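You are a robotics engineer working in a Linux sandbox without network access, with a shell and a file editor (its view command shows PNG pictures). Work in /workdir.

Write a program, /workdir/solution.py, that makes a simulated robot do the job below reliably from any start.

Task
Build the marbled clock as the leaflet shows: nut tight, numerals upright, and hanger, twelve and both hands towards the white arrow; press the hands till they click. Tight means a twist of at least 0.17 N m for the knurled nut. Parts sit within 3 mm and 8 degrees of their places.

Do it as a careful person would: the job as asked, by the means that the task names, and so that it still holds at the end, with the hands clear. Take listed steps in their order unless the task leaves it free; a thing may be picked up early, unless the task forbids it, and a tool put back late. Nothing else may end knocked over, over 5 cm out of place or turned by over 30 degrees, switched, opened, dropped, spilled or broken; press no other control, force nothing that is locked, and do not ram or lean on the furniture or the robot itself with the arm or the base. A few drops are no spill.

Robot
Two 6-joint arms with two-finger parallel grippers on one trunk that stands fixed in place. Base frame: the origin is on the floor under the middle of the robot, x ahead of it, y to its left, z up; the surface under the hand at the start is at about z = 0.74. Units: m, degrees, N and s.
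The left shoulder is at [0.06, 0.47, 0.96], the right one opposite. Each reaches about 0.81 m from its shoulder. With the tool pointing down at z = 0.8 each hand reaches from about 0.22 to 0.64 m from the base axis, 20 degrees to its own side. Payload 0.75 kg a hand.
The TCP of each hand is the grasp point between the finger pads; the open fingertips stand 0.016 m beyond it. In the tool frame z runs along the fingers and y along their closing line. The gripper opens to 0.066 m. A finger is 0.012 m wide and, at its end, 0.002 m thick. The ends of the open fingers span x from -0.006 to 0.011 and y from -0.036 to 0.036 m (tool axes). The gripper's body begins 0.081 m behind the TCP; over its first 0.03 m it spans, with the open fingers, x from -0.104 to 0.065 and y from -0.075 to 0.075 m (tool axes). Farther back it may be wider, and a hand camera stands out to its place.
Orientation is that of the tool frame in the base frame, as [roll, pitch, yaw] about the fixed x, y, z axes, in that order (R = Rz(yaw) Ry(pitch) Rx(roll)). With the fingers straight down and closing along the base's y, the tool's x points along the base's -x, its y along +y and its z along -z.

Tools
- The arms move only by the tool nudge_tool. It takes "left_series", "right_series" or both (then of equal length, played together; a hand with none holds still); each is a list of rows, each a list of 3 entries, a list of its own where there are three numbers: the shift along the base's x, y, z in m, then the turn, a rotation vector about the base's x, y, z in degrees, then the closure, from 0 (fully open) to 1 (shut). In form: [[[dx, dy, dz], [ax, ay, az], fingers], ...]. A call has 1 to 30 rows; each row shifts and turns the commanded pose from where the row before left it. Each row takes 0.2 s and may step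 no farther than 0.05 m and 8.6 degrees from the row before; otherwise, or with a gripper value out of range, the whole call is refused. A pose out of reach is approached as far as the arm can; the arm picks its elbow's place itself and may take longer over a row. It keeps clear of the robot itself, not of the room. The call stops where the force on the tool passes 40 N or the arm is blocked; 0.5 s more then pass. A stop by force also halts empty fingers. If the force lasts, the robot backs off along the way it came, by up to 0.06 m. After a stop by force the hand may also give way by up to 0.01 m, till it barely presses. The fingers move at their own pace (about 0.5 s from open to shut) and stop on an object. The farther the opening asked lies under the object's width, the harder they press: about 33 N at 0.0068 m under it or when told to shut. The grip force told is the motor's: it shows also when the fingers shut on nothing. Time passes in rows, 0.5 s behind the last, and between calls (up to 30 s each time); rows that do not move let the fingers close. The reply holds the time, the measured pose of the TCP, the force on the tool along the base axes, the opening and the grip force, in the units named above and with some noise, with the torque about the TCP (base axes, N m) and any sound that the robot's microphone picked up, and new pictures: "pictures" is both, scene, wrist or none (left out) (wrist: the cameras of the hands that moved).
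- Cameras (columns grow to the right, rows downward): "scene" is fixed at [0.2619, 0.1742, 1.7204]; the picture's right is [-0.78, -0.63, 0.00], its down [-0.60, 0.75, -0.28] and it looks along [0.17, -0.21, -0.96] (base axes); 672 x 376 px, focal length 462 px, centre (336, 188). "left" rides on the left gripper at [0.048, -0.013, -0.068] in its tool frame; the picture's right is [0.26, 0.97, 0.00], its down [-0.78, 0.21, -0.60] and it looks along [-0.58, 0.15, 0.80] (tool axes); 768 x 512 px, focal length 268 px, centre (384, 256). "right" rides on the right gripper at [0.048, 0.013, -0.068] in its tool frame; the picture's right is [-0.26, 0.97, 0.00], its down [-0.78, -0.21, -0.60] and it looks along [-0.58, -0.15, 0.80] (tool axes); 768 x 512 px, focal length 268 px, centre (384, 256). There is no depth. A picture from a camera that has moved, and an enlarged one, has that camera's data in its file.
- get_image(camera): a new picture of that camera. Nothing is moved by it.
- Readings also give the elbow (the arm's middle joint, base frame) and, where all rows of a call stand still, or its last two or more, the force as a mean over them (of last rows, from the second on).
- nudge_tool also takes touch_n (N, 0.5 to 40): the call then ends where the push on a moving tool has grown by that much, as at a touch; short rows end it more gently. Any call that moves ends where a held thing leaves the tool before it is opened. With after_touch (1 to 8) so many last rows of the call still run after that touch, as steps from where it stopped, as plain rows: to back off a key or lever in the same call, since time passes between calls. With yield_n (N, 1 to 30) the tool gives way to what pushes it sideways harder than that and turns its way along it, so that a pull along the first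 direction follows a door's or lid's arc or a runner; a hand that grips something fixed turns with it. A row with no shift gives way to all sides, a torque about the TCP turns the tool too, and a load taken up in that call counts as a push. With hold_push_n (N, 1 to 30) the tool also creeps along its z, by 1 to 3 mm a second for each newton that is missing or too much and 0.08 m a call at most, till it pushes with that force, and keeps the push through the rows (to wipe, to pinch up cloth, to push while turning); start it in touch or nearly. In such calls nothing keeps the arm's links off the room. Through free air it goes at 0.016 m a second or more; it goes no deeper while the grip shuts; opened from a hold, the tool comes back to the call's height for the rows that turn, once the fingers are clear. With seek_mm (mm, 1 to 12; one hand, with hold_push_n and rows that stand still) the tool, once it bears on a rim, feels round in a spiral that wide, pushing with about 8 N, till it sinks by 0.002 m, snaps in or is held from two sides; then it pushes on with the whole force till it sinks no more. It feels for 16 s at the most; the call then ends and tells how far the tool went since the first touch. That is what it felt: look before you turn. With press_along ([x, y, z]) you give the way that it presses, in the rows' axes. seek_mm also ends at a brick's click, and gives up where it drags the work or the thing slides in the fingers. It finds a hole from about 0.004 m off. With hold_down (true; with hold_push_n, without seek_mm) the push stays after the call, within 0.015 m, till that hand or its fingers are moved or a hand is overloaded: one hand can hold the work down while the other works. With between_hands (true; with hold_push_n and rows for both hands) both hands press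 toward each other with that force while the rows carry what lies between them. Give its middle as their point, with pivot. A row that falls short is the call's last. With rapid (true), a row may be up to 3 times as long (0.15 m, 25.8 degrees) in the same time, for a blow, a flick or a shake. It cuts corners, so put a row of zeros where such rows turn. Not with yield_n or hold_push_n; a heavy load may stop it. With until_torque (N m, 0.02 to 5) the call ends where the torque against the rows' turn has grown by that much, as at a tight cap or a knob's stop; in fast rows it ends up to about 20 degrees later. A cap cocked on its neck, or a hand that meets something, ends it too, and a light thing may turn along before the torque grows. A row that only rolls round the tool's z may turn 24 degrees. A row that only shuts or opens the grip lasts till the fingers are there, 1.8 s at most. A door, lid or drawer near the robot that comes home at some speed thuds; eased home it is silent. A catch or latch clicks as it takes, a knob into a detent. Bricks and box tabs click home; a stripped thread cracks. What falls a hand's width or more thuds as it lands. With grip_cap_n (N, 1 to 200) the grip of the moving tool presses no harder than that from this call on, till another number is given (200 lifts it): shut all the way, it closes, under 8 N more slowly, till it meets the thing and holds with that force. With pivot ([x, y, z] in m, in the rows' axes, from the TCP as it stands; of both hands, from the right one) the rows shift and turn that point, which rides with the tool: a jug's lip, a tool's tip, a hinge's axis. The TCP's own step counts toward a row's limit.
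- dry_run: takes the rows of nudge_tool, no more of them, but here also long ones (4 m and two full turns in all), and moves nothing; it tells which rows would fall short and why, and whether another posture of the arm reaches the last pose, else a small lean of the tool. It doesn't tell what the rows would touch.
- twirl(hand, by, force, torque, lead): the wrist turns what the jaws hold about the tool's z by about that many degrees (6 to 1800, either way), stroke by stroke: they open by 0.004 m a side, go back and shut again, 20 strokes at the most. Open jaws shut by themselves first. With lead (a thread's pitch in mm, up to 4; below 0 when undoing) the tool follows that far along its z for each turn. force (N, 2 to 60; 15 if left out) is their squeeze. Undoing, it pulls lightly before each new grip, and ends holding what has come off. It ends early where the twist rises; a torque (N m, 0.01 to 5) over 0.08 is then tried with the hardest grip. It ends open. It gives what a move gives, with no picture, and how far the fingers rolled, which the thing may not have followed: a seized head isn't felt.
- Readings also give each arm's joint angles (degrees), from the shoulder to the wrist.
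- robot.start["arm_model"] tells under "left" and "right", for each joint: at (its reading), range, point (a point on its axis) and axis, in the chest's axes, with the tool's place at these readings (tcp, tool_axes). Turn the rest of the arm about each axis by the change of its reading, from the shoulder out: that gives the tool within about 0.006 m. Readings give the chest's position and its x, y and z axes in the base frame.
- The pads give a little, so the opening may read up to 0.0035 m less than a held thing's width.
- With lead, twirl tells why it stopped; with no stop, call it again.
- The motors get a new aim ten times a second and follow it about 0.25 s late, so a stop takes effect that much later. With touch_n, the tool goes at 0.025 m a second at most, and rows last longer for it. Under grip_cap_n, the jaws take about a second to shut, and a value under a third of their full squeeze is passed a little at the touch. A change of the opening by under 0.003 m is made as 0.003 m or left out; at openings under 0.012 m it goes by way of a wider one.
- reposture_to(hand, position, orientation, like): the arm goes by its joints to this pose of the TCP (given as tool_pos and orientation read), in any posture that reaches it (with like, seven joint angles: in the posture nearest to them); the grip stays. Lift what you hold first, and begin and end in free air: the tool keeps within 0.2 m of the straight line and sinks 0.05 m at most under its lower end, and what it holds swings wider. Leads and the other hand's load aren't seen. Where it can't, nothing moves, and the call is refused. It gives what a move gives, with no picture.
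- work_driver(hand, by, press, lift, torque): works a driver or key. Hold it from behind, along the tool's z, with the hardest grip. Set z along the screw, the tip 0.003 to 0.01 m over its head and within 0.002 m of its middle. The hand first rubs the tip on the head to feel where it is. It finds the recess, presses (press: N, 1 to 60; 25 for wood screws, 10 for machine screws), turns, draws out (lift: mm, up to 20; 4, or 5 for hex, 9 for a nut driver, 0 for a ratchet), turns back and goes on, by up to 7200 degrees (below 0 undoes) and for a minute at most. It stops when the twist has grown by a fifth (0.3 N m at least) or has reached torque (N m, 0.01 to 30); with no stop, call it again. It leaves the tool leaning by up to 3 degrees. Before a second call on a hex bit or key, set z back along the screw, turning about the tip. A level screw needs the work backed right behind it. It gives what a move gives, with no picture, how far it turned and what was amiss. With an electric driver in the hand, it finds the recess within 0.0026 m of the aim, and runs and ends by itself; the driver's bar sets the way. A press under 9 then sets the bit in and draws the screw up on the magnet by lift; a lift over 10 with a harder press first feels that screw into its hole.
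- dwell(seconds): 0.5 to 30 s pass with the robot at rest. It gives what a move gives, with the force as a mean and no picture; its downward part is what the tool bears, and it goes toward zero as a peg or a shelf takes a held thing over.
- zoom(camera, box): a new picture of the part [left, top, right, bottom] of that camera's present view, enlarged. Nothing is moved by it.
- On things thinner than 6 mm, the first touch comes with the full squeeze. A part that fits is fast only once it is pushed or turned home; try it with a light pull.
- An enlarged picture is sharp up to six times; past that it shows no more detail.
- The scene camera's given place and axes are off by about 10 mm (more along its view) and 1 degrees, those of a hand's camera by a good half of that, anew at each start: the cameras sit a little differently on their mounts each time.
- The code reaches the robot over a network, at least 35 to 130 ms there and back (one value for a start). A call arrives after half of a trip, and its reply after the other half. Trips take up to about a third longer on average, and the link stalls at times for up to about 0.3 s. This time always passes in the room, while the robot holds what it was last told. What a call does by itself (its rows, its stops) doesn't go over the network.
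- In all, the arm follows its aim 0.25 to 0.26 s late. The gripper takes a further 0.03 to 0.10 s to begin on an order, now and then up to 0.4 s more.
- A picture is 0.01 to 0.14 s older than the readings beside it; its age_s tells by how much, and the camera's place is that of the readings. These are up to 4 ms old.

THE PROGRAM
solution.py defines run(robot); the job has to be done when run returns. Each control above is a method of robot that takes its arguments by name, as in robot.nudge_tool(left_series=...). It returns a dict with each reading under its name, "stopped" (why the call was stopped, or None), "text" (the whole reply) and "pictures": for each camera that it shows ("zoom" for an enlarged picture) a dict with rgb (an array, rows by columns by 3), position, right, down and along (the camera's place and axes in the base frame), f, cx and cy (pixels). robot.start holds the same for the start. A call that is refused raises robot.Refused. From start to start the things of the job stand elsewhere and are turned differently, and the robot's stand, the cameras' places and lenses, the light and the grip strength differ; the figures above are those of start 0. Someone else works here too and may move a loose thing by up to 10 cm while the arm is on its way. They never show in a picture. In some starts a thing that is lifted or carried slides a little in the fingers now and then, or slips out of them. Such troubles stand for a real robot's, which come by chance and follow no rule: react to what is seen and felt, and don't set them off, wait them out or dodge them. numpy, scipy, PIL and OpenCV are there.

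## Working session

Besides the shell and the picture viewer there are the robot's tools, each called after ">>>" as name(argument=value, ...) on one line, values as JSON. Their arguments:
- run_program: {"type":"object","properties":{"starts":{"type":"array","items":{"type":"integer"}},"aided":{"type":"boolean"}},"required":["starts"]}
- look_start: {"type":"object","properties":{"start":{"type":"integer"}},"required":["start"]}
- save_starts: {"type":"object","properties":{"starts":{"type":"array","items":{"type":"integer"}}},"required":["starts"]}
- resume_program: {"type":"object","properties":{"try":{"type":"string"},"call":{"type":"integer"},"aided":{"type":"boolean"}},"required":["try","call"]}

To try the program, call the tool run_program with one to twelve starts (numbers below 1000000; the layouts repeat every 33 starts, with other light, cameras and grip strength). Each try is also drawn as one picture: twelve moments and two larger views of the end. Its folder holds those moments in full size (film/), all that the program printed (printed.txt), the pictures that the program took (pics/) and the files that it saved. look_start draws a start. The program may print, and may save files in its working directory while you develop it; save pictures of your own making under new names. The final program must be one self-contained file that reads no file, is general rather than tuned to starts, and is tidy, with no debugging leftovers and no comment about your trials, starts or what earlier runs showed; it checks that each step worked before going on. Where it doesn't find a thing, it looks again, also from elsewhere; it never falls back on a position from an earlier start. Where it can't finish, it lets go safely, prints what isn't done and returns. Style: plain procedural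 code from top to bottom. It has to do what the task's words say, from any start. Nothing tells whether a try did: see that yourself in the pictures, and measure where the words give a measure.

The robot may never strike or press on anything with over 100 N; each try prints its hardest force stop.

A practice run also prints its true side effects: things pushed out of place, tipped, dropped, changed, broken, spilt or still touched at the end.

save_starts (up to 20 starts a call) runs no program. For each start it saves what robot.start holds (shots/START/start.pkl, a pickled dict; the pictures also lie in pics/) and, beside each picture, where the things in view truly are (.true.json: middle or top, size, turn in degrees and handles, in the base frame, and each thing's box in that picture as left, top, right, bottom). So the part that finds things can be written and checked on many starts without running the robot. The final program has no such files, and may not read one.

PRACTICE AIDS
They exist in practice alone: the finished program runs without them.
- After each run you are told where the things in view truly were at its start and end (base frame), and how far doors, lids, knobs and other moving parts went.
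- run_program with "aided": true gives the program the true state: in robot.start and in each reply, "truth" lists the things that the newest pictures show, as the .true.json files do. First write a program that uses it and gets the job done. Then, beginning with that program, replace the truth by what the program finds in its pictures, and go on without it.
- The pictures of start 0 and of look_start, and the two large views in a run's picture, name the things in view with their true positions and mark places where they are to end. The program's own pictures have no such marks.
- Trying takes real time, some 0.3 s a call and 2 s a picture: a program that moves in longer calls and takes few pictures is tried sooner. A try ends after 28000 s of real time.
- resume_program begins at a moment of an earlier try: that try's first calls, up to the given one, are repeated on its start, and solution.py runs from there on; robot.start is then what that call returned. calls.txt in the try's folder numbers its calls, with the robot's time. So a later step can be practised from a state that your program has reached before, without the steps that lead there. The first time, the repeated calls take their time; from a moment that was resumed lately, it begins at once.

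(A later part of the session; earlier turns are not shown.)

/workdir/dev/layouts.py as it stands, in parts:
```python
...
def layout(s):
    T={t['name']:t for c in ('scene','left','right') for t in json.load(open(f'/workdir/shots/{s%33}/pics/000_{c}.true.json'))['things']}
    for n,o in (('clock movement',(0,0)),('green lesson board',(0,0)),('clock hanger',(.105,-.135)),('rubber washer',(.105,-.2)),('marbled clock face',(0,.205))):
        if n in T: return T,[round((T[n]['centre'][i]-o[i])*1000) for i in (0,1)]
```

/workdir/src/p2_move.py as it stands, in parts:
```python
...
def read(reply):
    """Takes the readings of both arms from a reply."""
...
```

```bash
cd /workdir && cat src/p2_move.py src/p3_calib.py
```

```text
# ---------------------------------------------------------------- moving

# A joint stays put until its command has moved through this much slack, either way.
SLACK = np.array([0.30, 0.75, 0.35, 0.2, 0.15, 0.25])
SAG = np.array([0.0, -1.1, -0.4, 0.0, -0.3, 0.0])
TRAVEL_HEIGHT = 842.0


def read(reply):
    """Takes the readings of both arms from a reply."""
    for hand, arm in ARM.items():
        if hand + '_tool_pos' not in reply:
            continue
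        rotation = Rotation.from_euler('xyz', reply[hand + '_orientation'], degrees=True).as_matrix()
        arm['read'] = frame(rotation, np.array(reply[hand + '_tool_pos']) * 1000)
        arm['q'] = backward(hand, arm['read'])
        arm['opening'] = reply[hand + '_opening'] * 1000
        arm['squeeze'] = reply[hand + '_grip_force']
        arm['force'] = np.array(reply[hand + '_wrist_force'])
    STATE['time'] = reply['time']  #DEV
    return reply


def rows_to(hand, goal):
    """The rows of nudge_tool that lead the joints' command to a goal; what rounding leaves over is carried on."""
    arm = ARM[hand]
    for count in itertools.count(1):
        poses = [forward(hand, q) for q in np.linspace(arm['command'], goal, count + 1)]
        if all(norm(step[:3]) < 45 and norm(step[3:]) < 8.3
               for step in (untwist(inverse(A) @ B) for A, B in zip(poses, poses[1:]))):
            break
    rows = []
    for T in poses[1:]:
        step = np.round(T[:3, 3] - arm['sent'][:3, 3], 1)
        rotation = np.round(untwist(T @ inverse(arm['sent']))[3:], 2)
        arm['sent'] = frame(twist(np.r_[0, 0, 0, rotation])[:3, :3] @ arm['sent'][:3, :3], arm['sent'][:3, 3] + step)
        rows.append([list(step / 1000), list(rotation), float(1 - arm['asked'] / WIDEST)])
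    arm['slack'] = np.clip(arm['slack'] + goal - arm['command'], -SLACK, SLACK)
    arm['command'] = goal
    return rows


def assume_command(hand, command, in_step):
    arm = ARM[hand]
    arm['command'], arm['sent'], arm['in_step'] = command, forward(hand, command), in_step


def send(hand, commands, free=True, **options):
    """Leads the joints' command through a list of values. A free move ends with nothing in the tool's way."""
    arm = ARM[hand]
    rows = [row for goal in commands for row in rows_to(hand, goal)]
    for first in range(0, len(rows), 30):
        reply = read(STATE['robot'].nudge_tool(**{hand + '_series': rows[first:first + 30]}, **options))
        trace('send', hand, reply, len(rows), options)  #DEV
        if reply['stopped']:
            assume_command(hand, arm['q'] + arm['lag'] + arm['slack'], False)
            return reply
    if free:
        arm['lag'] = arm['command'] - arm['slack'] - arm['q']
    return reply


def commands_along(hand, path):
    """The commands that make the joints follow a path, with their slack taken up ahead of each move."""
    arm = ARM[hand]
    slack, last, commands = arm['slack'], arm['command'] - arm['lag'] - arm['slack'], []
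    for q in path:
        step = q - last
        moving = abs(step) > 0.02
        slack = np.where(moving, np.sign(step) * SLACK, slack)
        last = np.where(moving, q, last)
        commands.append(last + arm['lag'] + slack)
    return commands


def line(hand, A, B, step):
    """The joint angles along the straight line from tool pose A to B, without A itself."""
    a, b = fingertips(A), fingertips(B)
    rotation = untwist(inverse(A) @ B)[3:]
    count = int(max(1, np.ceil(norm(b - a) / step), np.ceil(norm(rotation) / min(step, 8))))
    path = []
    for t in np.arange(1, count + 1) / count:
        R = (A @ twist(np.r_[0, 0, 0, rotation * t]))[:3, :3]
        path.append(joints_for(hand, frame(R, a + (b - a) * t - R @ TIP)))
    return path


def aim(hand):
    """The pose that the tool would have if nothing were in its way."""
    arm = ARM[hand]
    return tool_at(hand, arm['command'] - arm['lag'] - arm['slack'])


def glide(hand, T, step=8.0, free=True, **options):
    """Moves straight to T by so many mm a row."""
    return send(hand, commands_along(hand, line(hand, aim(hand), T, step)), free, **options)


def set_posture(hand, q):
    """Goes to the joint angles q in free air and makes the command known again."""
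    arm = ARM[hand]
    T = forward(hand, q + SAG)
    orientation = Rotation.from_matrix(T[:3, :3]).as_euler('xyz', degrees=True)
    reply = read(STATE['robot'].reposture_to(hand=hand, position=list(T[:3, 3] / 1000), orientation=list(orientation),
                                             like=list(np.insert(q + SAG, 2, 0))))
    trace('posture', hand, reply)  #DEV
    assume_command(hand, q + SAG, True)
    arm['lag'] = SAG.copy()
    arm['slack'] = np.clip(q - arm['q'], -SLACK, SLACK)


def at_height(T, height):
    return raised(T, max(0.0, height - fingertips(T)[2]))


def travel(hand, T, height=TRAVEL_HEIGHT):
    """Goes up, over everything on the table and straight down to T."""
    arm = ARM[hand]
    here = aim(hand)
    if norm(untwist(inverse(here) @ T)[3:]) < 12 and norm((fingertips(here) - fingertips(T))[:2]) < 10:
        return glide(hand, T, 15)
    over_here, over_there = at_height(here, height), at_height(T, height)
    path = line(hand, here, over_here, 20)
    if not arm['in_step']:
        send(hand, commands_along(hand, path))
        set_posture(hand, path[-1])
        path = path[-1:]
    start, goal = path[-1], joints_for(hand, over_there)
    path.append(start)
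    count = int(np.ceil(abs((goal - start) / [4, 4, 5, 8, 8, 8]).max())) + 1
    for q in np.linspace(start, goal, count + 1)[1:]:
        between = tool_at(hand, q)
        path.append(joints_for(hand, at_height(between, height)) if fingertips(between)[2] < height - 1 else q)
    if fingertips(T)[2] < height:
        path += [goal] + line(hand, over_there, T, 12)
    return send(hand, commands_along(hand, path))


def set_opening(hand, opening, free=True, **options):
    """Opens or shuts the fingers where the tool stands."""
    ARM[hand]['asked'] = opening
    return send(hand, [ARM[hand]['command']], free, **options)


def miss(hand, T):
    """How far the fingertips are from where they would be at T."""
    return fingertips(T) - fingertips(tool(hand))


def trim(hand, T, tolerance=0.3, tries=4):
    """Brings the fingertips over their place in T by bending the wrist, which has the least slack."""
    arm = ARM[hand]
    for _ in range(tries):
        error = miss(hand, T)[:2]
        if norm(error) < tolerance:
            return True
        here = fingertips(tool(hand))
        J = np.array([fingertips(tool_at(hand, arm['q'] + 0.1 * e)) - here for e in np.eye(6)[3:5]]).T[:2] / 0.1
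        q = arm['command'] - arm['lag'] - arm['slack']
        q[3:5] += np.linalg.solve(J.T @ J + 0.05 * np.eye(2), J.T @ error)
        send(hand, commands_along(hand, [q]))
    return norm(miss(hand, T)[:2]) < tolerance


def park(hand):
    """Swings an arm out to its own side, high over the table."""
    arm = ARM[hand]
    if arm['parked']:
        return
    q = np.array([-5.0, -9.0, 108.0, 0.0, 75.0, np.clip(arm['q'][5], -150, 150)])
    travel(hand, tool_at(hand, q), max(TRAVEL_HEIGHT + 40, min(fingertips(tool(hand))[2], 950)))
    arm['parked'] = True


def use(hand):
    """Clears the table for one arm."""
    park(OTHER[hand])
    ARM[hand]['parked'] = False


# ---------------------------------------------------------------- pictures

def camera_pose(picture):
    """The camera's pose in the base frame, as the picture gives it."""
    axes = np.array([picture['right'], picture['down'], picture['along']]).T
    return frame(Rotation.from_matrix(axes).as_matrix(), np.array(picture['position']) * 1000)


def project(view, points, camera=None):
    """The pixels (whole numbers at their middles) at which a view shows some points."""
    X = apply(inverse(view['camera'] if camera is None else camera), points)
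    return X[..., :2] / np.maximum(X[..., 2:], 5.0) * view['f'] + view['centre']


def on_level(view, pixels, z):
    """The points at height z that a view shows at some pixels."""
    pixels = (np.asarray(pixels, float) - view['centre']) / view['f']
    rays = np.concatenate([pixels, np.ones_like(pixels[..., :1])], -1) @ view['camera'][:3, :3].T
    eye = view['camera'][:3, 3]
    return eye + rays * (z - eye[2]) / np.minimum(rays[..., 2:], -0.05)


def sample(image, pixels, outside=0):
    """An image's values at rows of pixels."""
    pixels = np.asarray(pixels, np.float32)
    flat = pixels.reshape(-1, pixels.shape[-2], 2)
    values = cv2.remap(image, flat[..., 0], flat[..., 1], cv2.INTER_LINEAR, borderValue=(outside,) * 3)
    return values.reshape(pixels.shape[:-1] + image.shape[2:])


def blur(image, sigma):
    return cv2.GaussianBlur(image, (0, 0), sigma)


def paint(mask, pixels, value=1):
    """Fills the convex hull of some pixels."""
    corners = np.round(np.clip(pixels, -20000, 20000) * 16).astype(np.int32)
    cv2.fillConvexPoly(mask, cv2.convexHull(corners), value, shift=4)


def grown(mask, radius):
    disc = cv2.getStructuringElement(cv2.MORPH_ELLIPSE, (2 * radius + 1, 2 * radius + 1))
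    return cv2.dilate(mask.astype(np.uint8), disc) > 0


def make_view(picture, camera):
    return {'rgb': picture['rgb'].astype(np.float32), 'f': picture['f'], 'camera': camera,
            'centre': np.array([picture['cx'], picture['cy']]) - 0.5,
            'hidden': np.zeros(picture['rgb'].shape[:2], np.uint8)}


def hide_fingers(view, hand):
    """Marks the part of a hand's view that its own fingers cover."""
    view['hidden'][:] = 0
    for side in (1, -1):
        hull = finger_hull(ARM[hand]['opening'], side, 62)
        hull[4:] += [[dx, side * dy, 0] for dx in (-3, 3) for dy in (-2, 8)]
        paint(view['hidden'], project(view, hull, ARM[hand]['mount']))
    view['hidden'] = grown(view['hidden'], int(view['f'] / 110)).astype(np.uint8)


def snap(hand, box=None):
    """A new picture of a hand's camera, or an enlarged part of one, placed by the arm's calibration."""
    arm = ARM[hand]
    if box is None:
        reply = STATE['robot'].get_image(camera=hand)
    else:
        reply = STATE['robot'].zoom(camera=hand, box=box)
    picture = reply['pictures'][hand if box is None else 'zoom']
    arm['q'] = backward(hand, camera_pose(picture) @ inverse(arm['given_mount']))
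    view = make_view(picture, tool(hand) @ arm['mount'])
    view['hand'], view['q'] = hand, arm['q']
    hide_fingers(view, hand)
    keep(view, reply)  #DEV
    return view


def greenness(rgb):
    """1 on the board, 0 on whatever is grey, brown or blue."""
    excess = (rgb[..., 1] - np.maximum(rgb[..., 0], rgb[..., 2])) / (rgb.sum(-1) + 30)
    return np.clip((excess - 0.008) / 0.025, 0, 1)


def darkness(rgb):
    return np.clip((105 - rgb.max(-1)) / 30, 0, 1)


# ---------------------------------------------------------------- fitting models to pictures

def solve_pose(misfit, x, prior, scale, rounds=3):
    """Robust Gauss-Newton steps for a small vector with a prior about zero.

    Gives the vector and the information that the misfits hold about it.
    """
    for _ in range(rounds):
        r = misfit(x)
        J = np.array([(misfit(x + 0.02 * e) - r) / 0.02 for e in np.eye(len(x))]).T
        weights = 1 / (1 + (r / scale) ** 2) / (2 * scale) ** 2
        information = J.T @ (J * weights[:, None])
        x = x - np.linalg.solve(information + prior, J.T @ (r * weights) + prior @ x)
    return x, information


def match_regions(image, known, pixels_for, wanted, x, prior, sigmas):
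    """Shifts a model until a 0..1 image has the wanted values at its points, from blurred to sharp."""
    for sigma in sigmas:
        weight = blur(known.astype(np.float32), sigma)
        soft = blur((image * known).astype(np.float32), sigma) / np.maximum(weight, 0.02)
        for _ in range(3):
            seen = sample(weight, pixels_for(x)) > 0.6
            x, _ = solve_pose(lambda v: (sample(soft, pixels_for(v)) - wanted(sigma, x))[seen], x, prior, 0.3, 1)
    return x


def search_edges(view, pixels, normals, reach, image=None):
    """Looks along the normals for the strongest edge, or for the steepest fall of a 0..1 image.

    Gives the edges' pixels and which of them were found.
    """
    offsets = np.arange(-reach - 2.5, reach + 2.6, 0.5)
    lines = pixels[:, None] + offsets[:, None] * normals[:, None]
    if image is None:
        strength = norm(ndimage.gaussian_filter1d(sample(view['rgb'], lines), 1.0, axis=1, order=1)) / 4
    else:
        strength = -ndimage.gaussian_filter1d(sample(image, lines), 1.6, axis=1, order=1) / 0.05
    strength[sample(view['hidden'], lines, 1) > 0] = 0
    strength[:, :4] = strength[:, -4:] = 0
    best = np.clip(strength.argmax(1), 1, len(offsets) - 2)
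    a, b, c = (strength[np.arange(len(best)), best + k] for k in (-1, 0, 1))
    offset = offsets[best] + 0.25 * np.clip((a - c) / np.minimum(a - 2 * b + c, -1e-6), -2, 2)
    return pixels + offset[:, None] * normals, (b > 1) & (a > 0) & (c > 0)


def outline(view, hulls, camera, spacing=3.0):
    """Points on the outline of some convex bodies as a camera sees them, and the outward normals there."""
    shadows = [project(view, hull, camera).astype(np.float32) for hull in hulls]
    orders = [cv2.convexHull(shadow, returnPoints=False).ravel() for shadow in shadows]
    points, normals = [], []
    for hull, shadow, order in zip(hulls, shadows, orders):
        closed = np.r_[order, order[0]]
        sides = np.diff(shadow[closed], axis=0)
        ends = np.r_[0, np.cumsum(norm(sides) + 1e-6)]
        along = np.arange(spacing / 2, ends[-1], max(spacing, ends[-1] / 150))
        k = np.searchsorted(ends, along) - 1
        t = ((along - ends[k]) / (ends[k + 1] - ends[k]))[:, None]
        X = hull[closed[k]] * (1 - t) + hull[closed[k + 1]] * t
        n = np.c_[sides[k, 1], -sides[k, 0]] / (norm(sides[k])[:, None] + 1e-6)
        beside = project(view, X, camera) + 1.5 * n
        free = np.ones(len(X), bool)
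        for other, other_order in zip(shadows, orders):
            if other is not shadow:
                corners = other[other_order]
                e = np.roll(corners, -1, 0) - corners
                out = ((beside[:, None] - corners) * np.c_[e[:, 1], -e[:, 0]]).sum(-1) / (norm(e) + 1e-6)
                free &= out.max(1) > 0.5
        points.append(X[free])
        normals.append(n[free])
    return np.vstack(points), np.vstack(normals)


# ---------------------------------------------------------------- the board and the arms' calibration

TABLE, BOARD, MOVEMENT_TOP, POST_TOP, SHAFT_TOP = 740.0, 752.0, 768.5, 773.0, 807.0
FACE_RADIUS, FACE_THICKNESS, SOCKET_RADIUS, SOCKET_HALF = 80.0, 8.0, 62.0, 4.2


def rim(corners, spacing, hole=False):
    """Points along the upper edge of a level polygon, each with the direction of the open side."""
    points, outward = [], []
    for a, b in zip(corners, np.roll(corners, -1, 0)):
        count = max(1, int(norm(b - a) / spacing))
        for t in (np.arange(count) + 1) / (count + 1):
            points.append(a + (b - a) * t)
            outward.append(np.cross(b - a, [0, 0, -1 if hole else 1]) / norm(b - a))
    return np.hstack([points, outward])


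def round_rim(radius, z, count, x=0.0, y=0.0, hole=False):
    return np.hstack([ring(radius, z, count, x, y), ring(-1 if hole else 1, 0, count)])


BOARD_RIMS = np.vstack(
    [rim(rectangle(-160, 160, -300, 300, BOARD), 9), rim(rectangle(6, 34, -283.5, -123, 761.7), 6)]
    + [rim(rectangle(15.3, 24.7, -144.9 - 42 * i, -135.5 - 42 * i, 761.7), 3, True) for i in range(4)])
CRADLE_RIMS = np.vstack(
    [[p for p in rim(rectangle(-45, 45, -45, 45, 764.7), 4) if abs(p[:2]).min() < 34]]
    + [round_rim(8, POST_TOP, 16, x, y) for x in (-46.5, 46.5) for y in (-46.5, 46.5)])
FACE_RIM = round_rim(FACE_RADIUS, 0, 120)
SOCKET_RIMS = np.vstack([rim(apply(turn(2, a) @ shift(SOCKET_RADIUS, 0, 0), rectangle(
    -SOCKET_HALF, SOCKET_HALF, -SOCKET_HALF, SOCKET_HALF, 0)), 2, True) for a in (0, 90, 180, 270)])

# The spread of an arm's errors: stand, joints, tool, and the rest that changes from pose to pose.
ERROR_SPREAD = np.array([20] * 2 + [5] + [0.3] * 3 + [2.5] * 6 + [0.7] * 3 + [0.6] * 3 + [0.5] * 3 + [0.15] * 3)


def moved_rims(rims, T):
    return np.hstack([apply(T, rims[:, :3]), rims[:, 3:] @ T[:3, :3].T])


def rim_edges(view, rims, camera, reach):
    """Finds the rims that a camera sees clear of their own side walls: points, pixels and normals."""
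    X, outward = rims[:, :3], rims[:, 3:]
    pixels = project(view, X, camera)
    along = project(view, X + 0.1 * np.cross(outward, [0, 0, 1]), camera) - pixels
    normals = np.c_[-along[:, 1], along[:, 0]] / (norm(along)[:, None] + 1e-9)
    sight = camera[:3, 3] - X
    wall = (sight * outward).sum(1) / sight[:, 2] ** 2 * 8 * view['f']
    edges, found = search_edges(view, pixels, normals, reach)
    found &= ((wall < 0) | (wall > reach + 2.5)) & (sight @ camera[:3, 2] < -20)
    return X[found], edges[found], normals[found]


def fixed_rims():
    """The edges whose places on the board are known at this stage."""
    if STATE['face_on']:
        return np.vstack([BOARD_RIMS, round_rim(FACE_RADIUS, POST_TOP + FACE_THICKNESS, 120)])
    return np.vstack([BOARD_RIMS, CRADLE_RIMS])


def match_board(view, camera_for, prior, sigmas):
    """Lays the board roughly over the green of a picture."""
    xs, ys = np.arange(-220, 221, 8.0), np.arange(-360, 361, 8.0)
    X = np.stack(np.broadcast_arrays(xs[:, None], ys[None, :], BOARD), -1)
    x, y = X[..., 0], X[..., 1]
    green = (abs(x) < 160) & (abs(y) < 300) & (np.maximum(abs(x), abs(y)) > 48)
    green &= (abs(x - 20) > 14) | (abs(y + 203) > 80)
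    known = (view['hidden'] == 0) & (darkness(view['rgb']) < 0.5)

    def wanted(sigma, v):
        eye = camera_for(v)[:3, 3]
        face = eye + (np.array([0, 205, 786]) - eye) * (eye[2] - BOARD) / (eye[2] - 786)
        model = green & (np.hypot(x - face[0], y - face[1]) > FACE_RADIUS * (eye[2] - BOARD) / (eye[2] - 786))
        return blur(model.astype(np.float32), sigma * (eye[2] - BOARD) / view['f'] / 8)

    return match_regions(greenness(view['rgb']), known, lambda v: project(view, X, camera_for(v)), wanted,
                         np.zeros(len(prior)), prior, sigmas)


def find_board():
    """Places the board roughly from the scene camera."""
    for _ in range(3):
        picture = STATE['robot'].get_image(camera='scene')['pictures']['scene']
        view = make_view(picture, camera_pose(picture))
        labels, count = ndimage.label(greenness(blur(view['rgb'], 1.5)) > 0.5)
        sizes = np.bincount(labels.ravel(), minlength=2)[1:]
        if sizes.max() < 8000:
            continue
        rows, columns = np.nonzero(labels == sizes.argmax() + 1)
        middle, (a, b), angle = cv2.minAreaRect(on_level(view, np.c_[columns, rows], BOARD)[:, :2].astype(np.float32))
        guess = shift(*middle, 0) @ turn(2, (angle + (90 if a > b else 0) + 90) % 180 - 90)

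        def board_for(v):
            return guess @ shift(v[0], v[1], 0) @ turn(2, v[2])

        v = match_board(view, lambda v: inverse(board_for(v)) @ view['camera'], np.diag([1e-4, 1e-4, 0.01]), (8, 4))
        STATE['board_from_base'] = inverse(board_for(v))
        return True
    return False


def calibrate_mount(hand):
    """Finds where a hand's camera truly sits, from the outline of the fingers before it."""
    arm = ARM[hand]
    view = snap(hand)
    view['hidden'][:] = 0
    dark = darkness(view['rgb'])
    hulls = [finger_hull(arm['opening'], side) for side in (1, -1)]
    long_hulls = [finger_hull(arm['opening'], side, 40) for side in (1, -1)]
    model, near = np.zeros(dark.shape, np.float32), np.zeros(dark.shape, np.uint8)
    for hull, long_hull in zip(hulls, long_hulls):
        paint(model, project(view, long_hull, arm['given_mount']))
        paint(near, project(view, hull[:4], arm['given_mount']))
    rows, columns = np.nonzero(grown(near, 45)[::3, ::3])
    pixels = np.c_[columns, rows][None] * 3.0
    rays = np.concatenate([(pixels - view['centre']) / view['f'], np.ones((1, len(rows), 1))], -1)
    X = apply(arm['given_mount'], rays * apply(inverse(arm['given_mount']), TIP)[2])
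    prior = np.diag(1 / np.array([6, 6, 6, 0.3, 0.3, 0.3]) ** 2)

    def mount_for(v):
        return arm['given_mount'] @ twist(np.r_[v, np.zeros(6 - len(v))])

    v = match_regions(dark, np.ones(dark.shape, bool), lambda v: project(view, X, mount_for(v)),
                      lambda sigma, v: sample(blur(model, sigma), pixels), np.zeros(3), prior[:3, :3], (20, 10, 4))
    v = np.r_[v, 0, 0, 0]
    for reach in (6, 3, 2):
        points, normals = outline(view, hulls, mount_for(v))
        end = points[:, 2] > -4
        points, normals = points[end], normals[end]
        edges, found = search_edges(view, project(view, points, mount_for(v)), normals, reach,
                                    -view['rgb'].mean(-1) / 100)

        def misfit(v):
            return ((project(view, points, mount_for(v)) - edges) * normals).sum(1)[found]

        v, _ = solve_pose(misfit, v, prior, reach / 6)
    note('mount', hand, v, found.mean(), np.median(abs(misfit(v))))  #DEV
    if (abs(misfit(v)) < 0.7).sum() < 0.6 * len(points):
        return False
    arm['mount'] = mount_for(v)
    return True


def look(hand, rough=False):
    """Takes a picture and refines the arm's calibration by the board's edges in it."""
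    view = snap(hand)
    calibrate(view, rough)
    return view


def calibrate(view, rough=False):
    """One step of a Kalman filter over an arm's errors; gives whether the picture fitted."""
    hand, q = view['hand'], view['q']
    arm = ARM[hand]
    fading = np.ones(24)
    fading[18:] = np.exp(-norm((q - arm['seen_at']) / [8, 8, 8, 20, 20, 30]) - 0.1)
    x = arm['x'] * fading
    P = arm['P'] * np.outer(fading, fading) + np.diag(ERROR_SPREAD ** 2 * (1 - fading ** 2))

    def offset(x):
        return untwist(inverse(expected) @ tool_at(hand, q, x) @ arm['mount'])

    def jacobian(x):
        return np.array([(offset(x + 0.05 * e) - offset(x)) / 0.05 for e in np.eye(24)]).T

    expected = tool_at(hand, q, x) @ arm['mount']
    J = jacobian(x)
    spread = J @ P @ J.T
    prior = np.linalg.inv(spread)
    doubt = np.sqrt(np.trace(spread[3:, 3:]))
    v = np.zeros(6)
    if rough:
        v = match_board(view, lambda v: expected @ twist(v), prior, (24, 12, 6, 3))
    for reach in ((8, 5, 3, 2) if rough or doubt > 0.8 else (4, 2.5, 2)):
        X, edges, normals = rim_edges(view, fixed_rims(), expected @ twist(v), reach)
        if len(X) < 25:
            return False

        def misfit(v):
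            return ((project(view, X, expected @ twist(v)) - edges) * normals).sum(1)

        v, information = solve_pose(misfit, v, prior, reach / 5)
    share = (abs(misfit(v)) < 0.6).mean()
    note('calib', hand, len(X), share, v, v @ prior @ v)  #DEV
    if share < 0.5:
        return False
    measured = v + np.linalg.solve(information + 1e-6 * prior, prior @ v)
    noise = np.linalg.inv(information / 2 + 1e-6 * prior) + np.diag([0.1] * 3 + [0.04] * 3) ** 2
    new = x
    for _ in range(3):
        J = jacobian(new)
        gain = P @ J.T @ np.linalg.inv(J @ P @ J.T + noise)
        new = x + gain @ (measured - offset(new) - J @ (x - new))
    arm['x'], arm['P'], arm['seen_at'] = new, P - gain @ J @ P, q
    arm['errors'] = arm_errors(hand, new)
    view['camera'] = tool_at(hand, q) @ arm['mount']
    return True


def wake_up(robot):
    """Reads the start, finds the board and parks both arms."""
    STATE.clear()
    WORLD.clear()
    STATE.update(robot=robot, face_on=False, board_from_base=np.eye(4))
    for hand in SIDE:
        ARM[hand] = {'x': np.zeros(24), 'P': np.diag(ERROR_SPREAD ** 2), 'seen_at': np.zeros(6), 'asked': WIDEST,
                     'parked': False, 'slack': np.zeros(6), 'lag': np.zeros(6), 'holds': None}
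    read(robot.start)
    for hand, arm in ARM.items():
        assume_command(hand, arm['q'], False)
        arm['given_mount'] = arm['mount'] = inverse(arm['read']) @ camera_pose(robot.start['pictures'][hand])
        arm['errors'] = arm_errors(hand, arm['x'])
    for hand in SIDE:
        park(hand)
    if not find_board():
        return False
    for hand, arm in ARM.items():
        arm['errors'] = arm_errors(hand, arm['x'])
    return True
```

```bash
cd /workdir && cat src/dev_hooks.py exp/common.py build.sh dev/lib.py dev/show.py dev/layouts.py; ls exp dev runs
```

```text
# ---- development hooks (not in the final program)
np.set_printoptions(precision=2, suppress=True, linewidth=200)
DEV = {'n': 0, 'trace': [], 'tag': '', 'truth': {}, 'calls': 0}


def note(*a):
    with open('notes.txt', 'a') as f:
        print('%6.1f' % STATE.get('time', 0), *[round(float(x), 2) if isinstance(x, (float, np.floating)) else x for x in a], file=f)


def trace(kind, hand, reply, *more):
    arm = ARM[hand]
    DEV['trace'].append((kind, hand, reply['time'], arm['q'].copy(), arm['command'].copy(), arm['slack'].copy(), arm['force'], reply.get(hand + '_torque'), arm['opening'], more))
    extra = [l for l in reply['text'].split('\n') if not l.startswith(('time', 'left', 'right', 'chest'))]
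    if reply['stopped'] or extra:
        note('REPLY', hand, reply['stopped'], extra)


def snapshot():
    return {'STATE': {k: v for k, v in STATE.items() if k != 'robot'}, 'ARM': ARM, 'WORLD': WORLD, 'truth': DEV['truth']}


def keep(view, reply):
    DEV['n'] += 1
    view['n'] = DEV['n']
    for t in reply.get('truth') or []:
        DEV['truth'][t['name']] = t
    ok, jpg = cv2.imencode('.png', view['rgb'][..., ::-1].astype(np.uint8))
    d = {k: v for k, v in view.items() if k not in ('rgb', 'hidden')}
    pickle.dump({'view': d, 'png': jpg, **snapshot()}, open('v%03d.pkl' % DEV['n'], 'wb'))
    note('pic', DEV['n'], view['hand'], DEV['tag'])


def finish():
    pickle.dump({'trace': DEV['trace'], **snapshot()}, open('end.pkl', 'wb'))


def radial(hand, point):
    return bearing(np.asarray(point)[:2] - apply(STATE['board_from_base'], SHOULDER[hand])[:2])


def easy(hand, point, lean=30, want=None):
    best = None
    for h in np.arange(-180, 180, 5.0):
        T = pinch(point, h, lean)
        m = joint_margin(hand, T)
        if m < 4: continue
        c = abs(joints_for(hand, T) - ARM[hand]['q']).max() if want is None else abs(wrap(h - want))
        if best is None or c < best[0]: best = (c, T)
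    return None if best is None else best[1]


def boot(hand):
    use(hand)
    s = SIDE[hand]
    travel(hand, easy(hand, (-90, -100 * s, 900), want=0))
    note('mount ok', calibrate_mount(hand))
    travel(hand, easy(hand, (-60, -60 * s, 990), want=0))
    look(hand, True)
    for p, w in (((0, -60 * s, 900), 90 * s), ((0, 0, 850), 0)):
        T = easy(hand, p, want=w)
        if T is not None:
            travel(hand, T); look(hand)


def zoom_at(hand, point, size=60):
    arm = ARM[hand]
    v = {'camera': tool(hand) @ arm['mount'], 'f': 267.8, 'centre': np.array([383.5, 255.5])}
    u, w = project(v, point)
    k = size * 267.8 / apply(inverse(v['camera']), point)[2] / 2
    k = int(np.clip(k, 43, 255))
    u, w = np.clip(u, 1.5 * k, 768 - 1.5 * k), np.clip(w, k, 512 - k)
    return snap(hand, [int(u - 1.5 * k), int(w - k), int(u + 1.5 * k), int(w + k)])


def status(hand, T, what=''):
    a = ARM[hand]
    note(what, 'miss', miss(hand, T), 'rot', untwist(T @ inverse(tool(hand)))[3:], 'F', a['force'], 'open', a['opening'], a['squeeze'])


def start_number():
    import os
    return int(os.getcwd().split('start')[-1].split('_')[0])


def known(s):
    import json
    ns = {}
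    exec(open('/workdir/dev/layouts.py').read(), ns)
    T, c = ns['layout'](s)
    names = {'hanger': 'clock hanger', 'washer': 'rubber washer', 'face': 'marbled clock face', 'nut': 'knurled nut', 'hour': 'hour hand', 'minute': 'minute hand',
             'twelve': 'numeral twelve peg', 'three': 'numeral three peg', 'six': 'numeral six peg', 'nine': 'numeral nine peg'}
    return {k: (np.array(T[n]['centre']) * 1000 - [*c, 0], T[n]['yaw'] + 90, T[n]['tilt']) for k, n in names.items() if n in T}
#!/bin/bash
# usage: build.sh [experiment.py]   -> solution.py (development build)
cd /workdir
cat src/p[0-9]*.py src/dev_hooks.py $1 > solution.py
python3 -c "import ast;ast.parse(open('/workdir/solution.py').read())"
import glob, os, sys, json
exec(''.join(open(f).read() for f in sorted(glob.glob('/workdir/src/p[0-9]*.py'))+['/workdir/src/dev_hooks.py']))
VERB=[False]
def note(*a):
    if VERB[0]: print(*[round(float(x), 2) if isinstance(x, (float, np.floating)) else x for x in a])
def load(f,state=True):
    d=pickle.load(open(f,'rb'))
    if state:
        STATE.update(d['STATE']);ARM.update(d['ARM']);WORLD.clear();WORLD.update(d['WORLD']);DEV['truth']=d['truth']
    if 'view' not in d: return d
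    v=d['view'];v['rgb']=cv2.imdecode(d['png'],1)[...,::-1].astype(np.float32);v['hidden']=np.zeros(v['rgb'].shape[:2],np.uint8)
    hide_fingers(v,v['hand']);return v
def save(f,im): cv2.imwrite('/workdir/pics/'+f,np.clip(im,0,255).astype(np.uint8)[...,::-1])
def tile(ims,nc,sc=1):
    h=max(i.shape[0] for i in ims);w=max(i.shape[1] for i in ims)
    W=np.zeros((h*((len(ims)+nc-1)//nc),w*nc,3),np.float32)
    for k,i in enumerate(ims): W[k//nc*h:k//nc*h+i.shape[0],k%nc*w:k%nc*w+i.shape[1]]=i if i.ndim==3 else i[...,None]
    return W if sc==1 else cv2.resize(W,None,fx=sc,fy=sc,interpolation=cv2.INTER_AREA if sc<1 else cv2.INTER_CUBIC)
def dots(im,uv,col=(255,0,255),r=1.0,k=1):
    for u,v in np.reshape(uv,(-1,2)):
        if abs(u)<3000 and abs(v)<3000: cv2.circle(im,(int(((u+.5)*k-.5)*16),int(((v+.5)*k-.5)*16)),int(r*16),col,-1,cv2.LINE_AA,4)
    return im
def label(im,t,col=(255,255,0)):
    im=np.ascontiguousarray(np.clip(im,0,255).astype(np.uint8));cv2.putText(im,str(t),(3,14),0,0.45,(0,0,0),3,cv2.LINE_AA);cv2.putText(im,str(t),(3,14),0,0.45,col,1,cv2.LINE_AA);return im
def flat(view,T,x0,x1,y0,y1,k=8,grid=5):
    """resample the plane z=0 of frame T; x to the right, y up"""
    xs=x0+(np.arange((x1-x0)*k)+.5)/k;ys=y1-(np.arange((y1-y0)*k)+.5)/k
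    X=np.stack(np.broadcast_arrays(xs[None,:],ys[:,None],0.),-1)
    im=np.ascontiguousarray(np.clip(sample(view['rgb'],project(view,apply(T,X))),0,255).astype(np.uint8))
    if grid:
        o=im.copy()
        for x in range(int(np.ceil(x0/grid))*grid,x1,grid):
            cv2.line(o,(int((x-x0)*k),0),(int((x-x0)*k),9999),(0,255,255),1)
            if x%(2*grid)==0: cv2.putText(im,str(x),(int((x-x0)*k)+1,10),0,.35,(255,255,0),1);cv2.putText(o,str(x),(int((x-x0)*k)+1,10),0,.35,(255,255,0),1)
        for y in range(int(np.ceil(y0/grid))*grid,y1,grid):
            cv2.line(o,(0,int((y1-y)*k)),(9999,int((y1-y)*k)),(0,255,255),1)
            if y%(2*grid)==0: cv2.putText(im,str(y),(0,int((y1-y)*k)-1),0,.35,(255,255,0),1);cv2.putText(o,str(y),(0,int((y1-y)*k)-1),0,.35,(255,255,0),1)
        im=cv2.addWeighted(im,.65,o,.35,0)
    return im
exec(open('/workdir/dev/lib.py').read())
# show.py rundir ncols scale ids...
d=sys.argv[1];ids=[]
for a in sys.argv[4:]:
    p=[int(x) for x in a.split(':')];ids+=p if len(p)==1 else list(range(p[0],p[1]+1,p[2] if len(p)>2 else 1))
sc=float(sys.argv[3])
save('a.png',tile([label(cv2.resize(load(f'{d}/v{i:03d}.pkl')['rgb'],None,fx=sc,fy=sc,interpolation=cv2.INTER_AREA),i) for i in ids if os.path.exists(f'{d}/v{i:03d}.pkl')],int(sys.argv[2])))
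import json
def layout(s):
    T={t['name']:t for c in ('scene','left','right') for t in json.load(open(f'/workdir/shots/{s%33}/pics/000_{c}.true.json'))['things']}
    for n,o in (('clock movement',(0,0)),('green lesson board',(0,0)),('clock hanger',(.105,-.135)),('rubber washer',(.105,-.2)),('marbled clock face',(0,.205))):
        if n in T: return T,[round((T[n]['centre'][i]-o[i])*1000) for i in (0,1)]
dev:
ba.py
ba2.py
ba3.py
base0.py
fing.py
kin.py
layouts.py
lib.py
mont.py
off.py
ps.pkl
show.py

exp:
common.py
e1.py
e2.py
e3.py

runs:
002_start1
004_start1
005_start0
006_start2
006_start20
007_start0
007_start33
007_start66
008_start0
008_start66
009_start0
010_start0
010_start10
011_start0
011_start33
011_start66
012_start0
012_start20
012_start66
012_start7
```

View /workdir/start0/pics/000_scene.png

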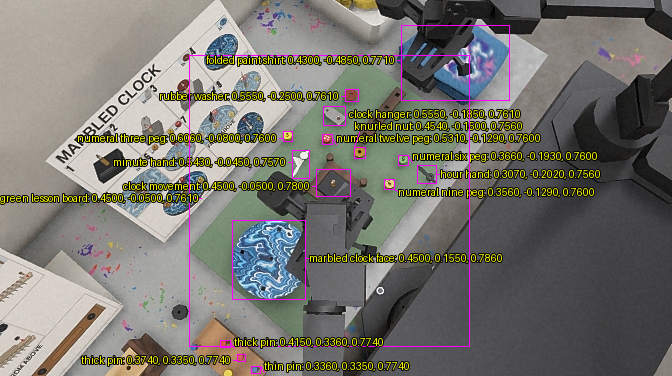

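```bash
cd /workdir && cat exp/e3.py && python3 - <<'E'
exec(open('/workdir/dev/layouts.py').read())
import numpy as np
for s in range(33):
    T,c=layout(s)
    out=[]
    for n in ('knurled nut','numeral twelve peg','numeral three peg','numeral six peg','numeral nine peg','hour hand','minute hand'):
        if n in T:
            t=T[n];p=np.array(t['centre'])*1000-[*c,0]
            out.append('%s(%d,%d,%d y%d t%d)'%(n.split()[1][:4] if 'peg' in n else n.split()[0][:4],*p,(t['yaw']+90+180)%360-180,t['tilt']))
    print(s,c,' '.join(out))
E
```

```text
def run(robot):
    wake_up(robot)
    s = start_number()
    if s == 66:
        h = 'right'; use(h); STATE['board_from_base'] = np.eye(4); ARM[h]['errors'] = arm_errors(h, ARM[h]['x'])
        travel(h, pinch((400, -100, 950), 0, 0) if 0 else easy(h, (400, -100, 950), want=0))
        out = []
        for y in (-350, -200, -100, 0, 100):
            for hd, ln in ((0, 30), (0, 0), (180, 0), (180, -30), (100, 30), (-90, 0), (130, 0)):
                for z in (750, 830):
                    A = pinch((430, y, z), hd, ln)
                    if joint_margin(h, pinch((300, y, z), hd, ln)) < 0: continue
                    q0 = ARM[h]['command']; P = [forward(h, q) for q in np.linspace(q0, joints_for(h, pinch((350, y, 950), hd, ln)), 8)]
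                    P += [pinch((x, y, z), hd, ln) for x in range(350, 139, -10)]
                    rows = [[list((B[:3, 3] - A[:3, 3]) / 1000), list(untwist(B @ inverse(A))[3:]), 0.4] for A, B in zip(P, P[1:])]
                    try:
                        r = robot.dry_run(right_series=rows)
                    except robot.Refused as e:
                        r = {'text': str(e)}
                    out.append((y, hd, ln, z, r))
        pickle.dump(out, open('dry.pkl', 'wb'))
        return
    K = known(s)
    h = 'right'
    boot(h)
    names = {0: ['hanger', 'washer', 'nut', 'hour', 'minute', 'twelve', 'shaft'], 20: ['hour', 'six', 'three', 'nine'], 2: ['minute'], 7: ['minute', 'hour', 'shaft']}[s]
    for n in names:
        p = K[n][0] if n != 'shaft' else np.array([0, 0, 790.])
        r = radial(h, p)
        for ln, w in ((30, r + 15), (0, r + 60), (-25, r + 120), (-25, r + 180), (-45, r + 215), (0, r + 290)):
            T = easy(h, p + [0, 0, 45] if n != 'shaft' else (0, 0, 825), ln, w)
            if T is None: continue
            if n == 'shaft' or ln < 0:
                ax = T[:3, 3] - (T @ ARM[h]['mount'])[:3, 3]; T = shift(*(-ax[:2] / norm(ax[:2]) * 25), 0) @ T
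                if joint_margin(h, T) < 0: continue
            if apply(inverse(STATE['board_from_base']), apply(T, [-104, 0, -95]))[0] < 215: continue
            DEV['tag'] = n
            travel(h, T); look(h); zoom_at(h, p, 90 if n in ('hour', 'minute') else 70 if n in ('hanger', 'shaft') else 45)
    finish()
0 [450, -50] knur(4,-100,756 y32 t0) twel(81,-79,760 y105 t0) thre(156,-30,760 y-47 t0) six(-84,-143,760 y110 t0) nine(-94,-79,760 y154 t0) hour(-143,-152,756 y-8 t0) minu(93,5,757 y100 t0)
1 [450, 200] knur(172,-123,752 y22 t90) twel(96,41,760 y147 t0) thre(101,-18,760 y129 t0) six(61,-262,760 y-62 t0) nine(-153,-219,760 y140 t0) hour(-42,-268,756 y124 t0) minu(40,89,757 y-127 t0)
2 [450, 50] knur(-126,-104,756 y119 t0) twel(-28,83,760 y-126 t0) thre(-6,-78,760 y56 t0) six(91,-283,760 y-158 t0) nine(-85,-167,760 y86 t0) hour(-23,-244,756 y66 t0) minu(180,-214,745 y82 t180)
3 [450, 50] knur(-87,-27,756 y101 t0) twel(113,2,760 y109 t0) thre(114,76,760 y121 t0) six(144,-76,760 y42 t0) nine(52,-208,760 y178 t0) hour(-145,-53,756 y-94 t0) minu(-142,30,757 y-39 t0)
4 [400, 100] knur(-90,-264,756 y-70 t0) twel(71,92,760 y-130 t0) thre(173,-292,748 y163 t0) six(-95,3,760 y-30 t0) nine(154,-33,760 y16 t0) hour(175,-141,744 y-67 t0) minu(-130,101,757 y110 t0)
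5 [450, 50] knur(77,-283,756 y-151 t0) twel(-90,82,760 y88 t0) thre(221,-260,748 y-76 t180) six(-147,-84,760 y-56 t0) nine(47,-147,760 y30 t42) hour(76,-11,756 y69 t0) minu(30,68,757 y-10 t0)
6 [450, 50] knur(-63,-183,756 y-135 t0) twel(-82,14,760 y15 t0) thre(-138,119,760 y-49 t0) six(127,-9,760 y-116 t0) nine(-115,-93,760 y7 t0) hour(167,69,747 y-1 t90) minu(-29,-102,757 y-171 t0)
7 [450, 0] knur(109,42,756 y38 t0) twel(-123,-268,760 y19 t0) thre(-65,21,760 y85 t0) six(70,-48,760 y71 t0) nine(-10,99,760 y28 t0) hour(-109,104,756 y155 t0) minu(176,-210,746 y-2 t90)
8 [400, 150] knur(-92,-210,756 y107 t0) twel(-132,-6,760 y-131 t0) thre(-80,-26,760 y99 t0) six(92,-5,760 y-124 t0) nine(-4,77,760 y-18 t0) hour(-110,145,756 y67 t0) minu(160,-151,757 y-91 t0)
9 [450, 50] knur(166,-82,752 y57 t50) twel(86,109,760 y-147 t0) thre(199,19,748 y-93 t180) six(-53,-136,760 y171 t0) nine(-150,-239,760 y33 t0) hour(-140,-53,756 y-178 t0) minu(93,-33,757 y-43 t0)
10 [400, 0] knur(94,-54,756 y-10 t0) twel(-73,-274,760 y134 t0) thre(57,6,760 y71 t0) six(157,-283,760 y34 t0) nine(-113,-85,760 y119 t0) hour(145,-38,756 y-91 t0) minu(-34,-91,757 y-16 t0)
11 [400, 0] knur(115,13,756 y-110 t0) twel(-126,-21,760 y-11 t0) thre(60,-278,762 y177 t90) six(-124,-172,760 y-86 t0) nine(19,-81,760 y124 t0) hour(-79,-284,756 y-161 t0) minu(-75,-86,757 y135 t0)
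12 [450, 0] knur(57,-282,756 y171 t0) twel(157,-205,760 y-76 t0) thre(-19,-236,760 y31 t0) six(-99,-62,760 y15 t0) nine(-135,62,760 y40 t0) hour(-112,136,756 y-157 t0) minu(-89,-219,757 y-168 t0)
13 [400, 50] knur(104,34,756 y6 t0) twel(208,-271,748 y-60 t180) thre(-106,27,760 y71 t0) six(117,-29,760 y38 t0) nine(24,76,760 y179 t0) hour(-73,-39,756 y-84 t0) minu(-63,-156,757 y-77 t0)
14 [450, 50] knur(176,-150,744 y-19 t0) twel(-6,-56,760 y-37 t0) thre(-28,-153,760 y-84 t0) six(-148,-56,760 y53 t0) nine(54,-240,760 y-94 t0) hour(-56,-228,756 y-40 t0) minu(-133,30,757 y-180 t0)
15 [400, 0] knur(-77,-12,756 y-79 t0) twel(78,-49,760 y100 t0) thre(27,77,760 y-52 t0) six(52,-215,760 y84 t0) nine(123,19,760 y119 t0) hour(138,109,756 y15 t0) minu(-14,-246,757 y-90 t0)
16 [400, 100] knur(-55,-88,756 y-110 t0) twel(-99,-18,760 y85 t0) thre(-115,-225,760 y43 t0) six(-123,-86,760 y-137 t0) nine(169,-186,748 y-24 t42) hour(80,97,756 y52 t0) minu(125,3,757 y-36 t0)
17 [450, 50] knur(156,-54,756 y175 t0) twel(-95,-187,760 y-118 t0) thre(-65,41,760 y-67 t0) six(174,-107,748 y-59 t0) nine(-18,-242,760 y-138 t0) hour(-65,111,756 y125 t0) minu(-86,-34,757 y-127 t0)
18 [450, 50] knur(-64,-202,756 y102 t0) twel(-4,-69,760 y62 t0) thre(-151,16,760 y21 t0) six(64,-275,760 y14 t0) nine(-101,104,760 y-131 t0) hour(-77,26,756 y59 t0) minu(-68,-135,757 y-56 t0)
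19 [400, 0] knur(-35,-75,756 y-89 t0) twel(107,-44,760 y4 t0) thre(-132,-165,760 y-152 t0) six(-66,-242,760 y-136 t0) nine(74,-284,760 y36 t0) hour(-87,161,756 y96 t0) minu(-113,88,757 y-18 t0)
20 [450, -50] knur(-77,-134,756 y-37 t0) twel(-159,-81,760 y-91 t0) thre(-28,-257,760 y-27 t0) six(-189,-137,751 y-112 t90) nine(-113,29,760 y-69 t0) hour(188,-97,744 y-110 t180) minu(-138,-201,757 y-153 t0)
21 [450, 150] knur(106,-86,756 y-36 t0) twel(-90,-218,760 y-162 t0) thre(-90,60,760 y23 t0) six(-131,-148,760 y-127 t0) nine(69,116,760 y-5 t0) hour(-33,-226,756 y-80 t0) minu(-117,127,757 y98 t0)
22 [400, 50] knur(103,-288,756 y1 t0) twel(-28,109,760 y-119 t0) thre(53,110,760 y-38 t0) six(-100,19,760 y-42 t0) nine(-118,-175,760 y126 t0) hour(175,26,747 y-19 t90) minu(118,16,757 y-73 t0)
23 [400, 150] knur(41,-75,756 y-2 t0) twel(-63,-220,760 y-107 t0) thre(134,125,760 y122 t0) six(-133,-229,760 y-7 t0) nine(-7,-246,760 y90 t0) hour(138,-67,756 y114 t0) minu(110,45,757 y38 t0)
24 [500, 0] knur(47,-246,756 y37 t0) twel(-61,-245,760 y69 t0) thre(-105,-269,760 y-110 t0) six(156,-80,760 y-107 t0) nine(-124,-78,760 y54 t0) hour(-94,120,756 y-73 t0) minu(-120,48,757 y-29 t0)
25 [450, 50] knur(-12,-269,756 y175 t0) twel(-39,-72,760 y91 t0) thre(-159,8,760 y153 t0) six(92,-39,760 y85 t0) nine(174,-303,748 y165 t42) hour(-103,-189,756 y58 t0) minu(-132,-58,757 y-94 t0)
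26 [400, 100] knur(-44,-219,756 y168 t0) twel(-32,-163,760 y146 t0) thre(-80,-139,760 y29 t0) six(81,-92,760 y-44 t0) nine(194,-153,748 y131 t180) hour(-93,56,756 y139 t0) minu(-124,160,757 y64 t0)
27 [500, 100] knur(-52,-221,756 y126 t0) twel(-56,12,760 y-60 t0) thre(-69,59,760 y66 t0) six(53,-224,760 y-39 t0) nine(-97,-240,760 y134 t0) hour(-131,2,756 y-121 t0) minu(-29,-79,757 y-151 t0)
28 [450, 50] knur(159,-194,756 y171 t0) twel(65,-98,760 y99 t0) thre(-28,-234,760 y-172 t0) six(-156,-223,760 y25 t0) nine(-99,-34,760 y-79 t0) hour(-28,-165,756 y153 t0) minu(-147,-1,757 y67 t0)
29 [400, 0] knur(-85,-78,756 y-45 t0) twel(192,-266,748 y-86 t180) thre(209,-63,748 y-21 t180) six(-35,-62,760 y-95 t0) nine(48,-67,760 y63 t0) hour(-26,-207,756 y46 t0) minu(55,93,757 y97 t0)
30 [400, 0] knur(21,-100,756 y142 t0) twel(66,56,760 y-144 t0) thre(-70,17,760 y5 t0) six(60,-232,760 y56 t0) nine(-88,-63,760 y8 t0) hour(-32,-131,756 y-84 t0) minu(-104,115,757 y-147 t0)
31 [400, 0] knur(172,-122,752 y-8 t90) twel(152,-187,760 y63 t0) thre(-121,-83,760 y36 t0) six(151,-41,760 y136 t0) nine(-51,108,760 y-44 t0) hour(103,69,756 y12 t0) minu(-99,-23,757 y165 t0)
32 [500, 0] knur(-117,-16,756 y125 t0) twel(-53,-82,760 y-133 t0) thre(-109,30,760 y-173 t0) six(99,-278,760 y53 t0) nine(-116,140,760 y166 t0) hour(-65,-260,756 y145 t0) minu(101,-70,757 y-12 t0)
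```

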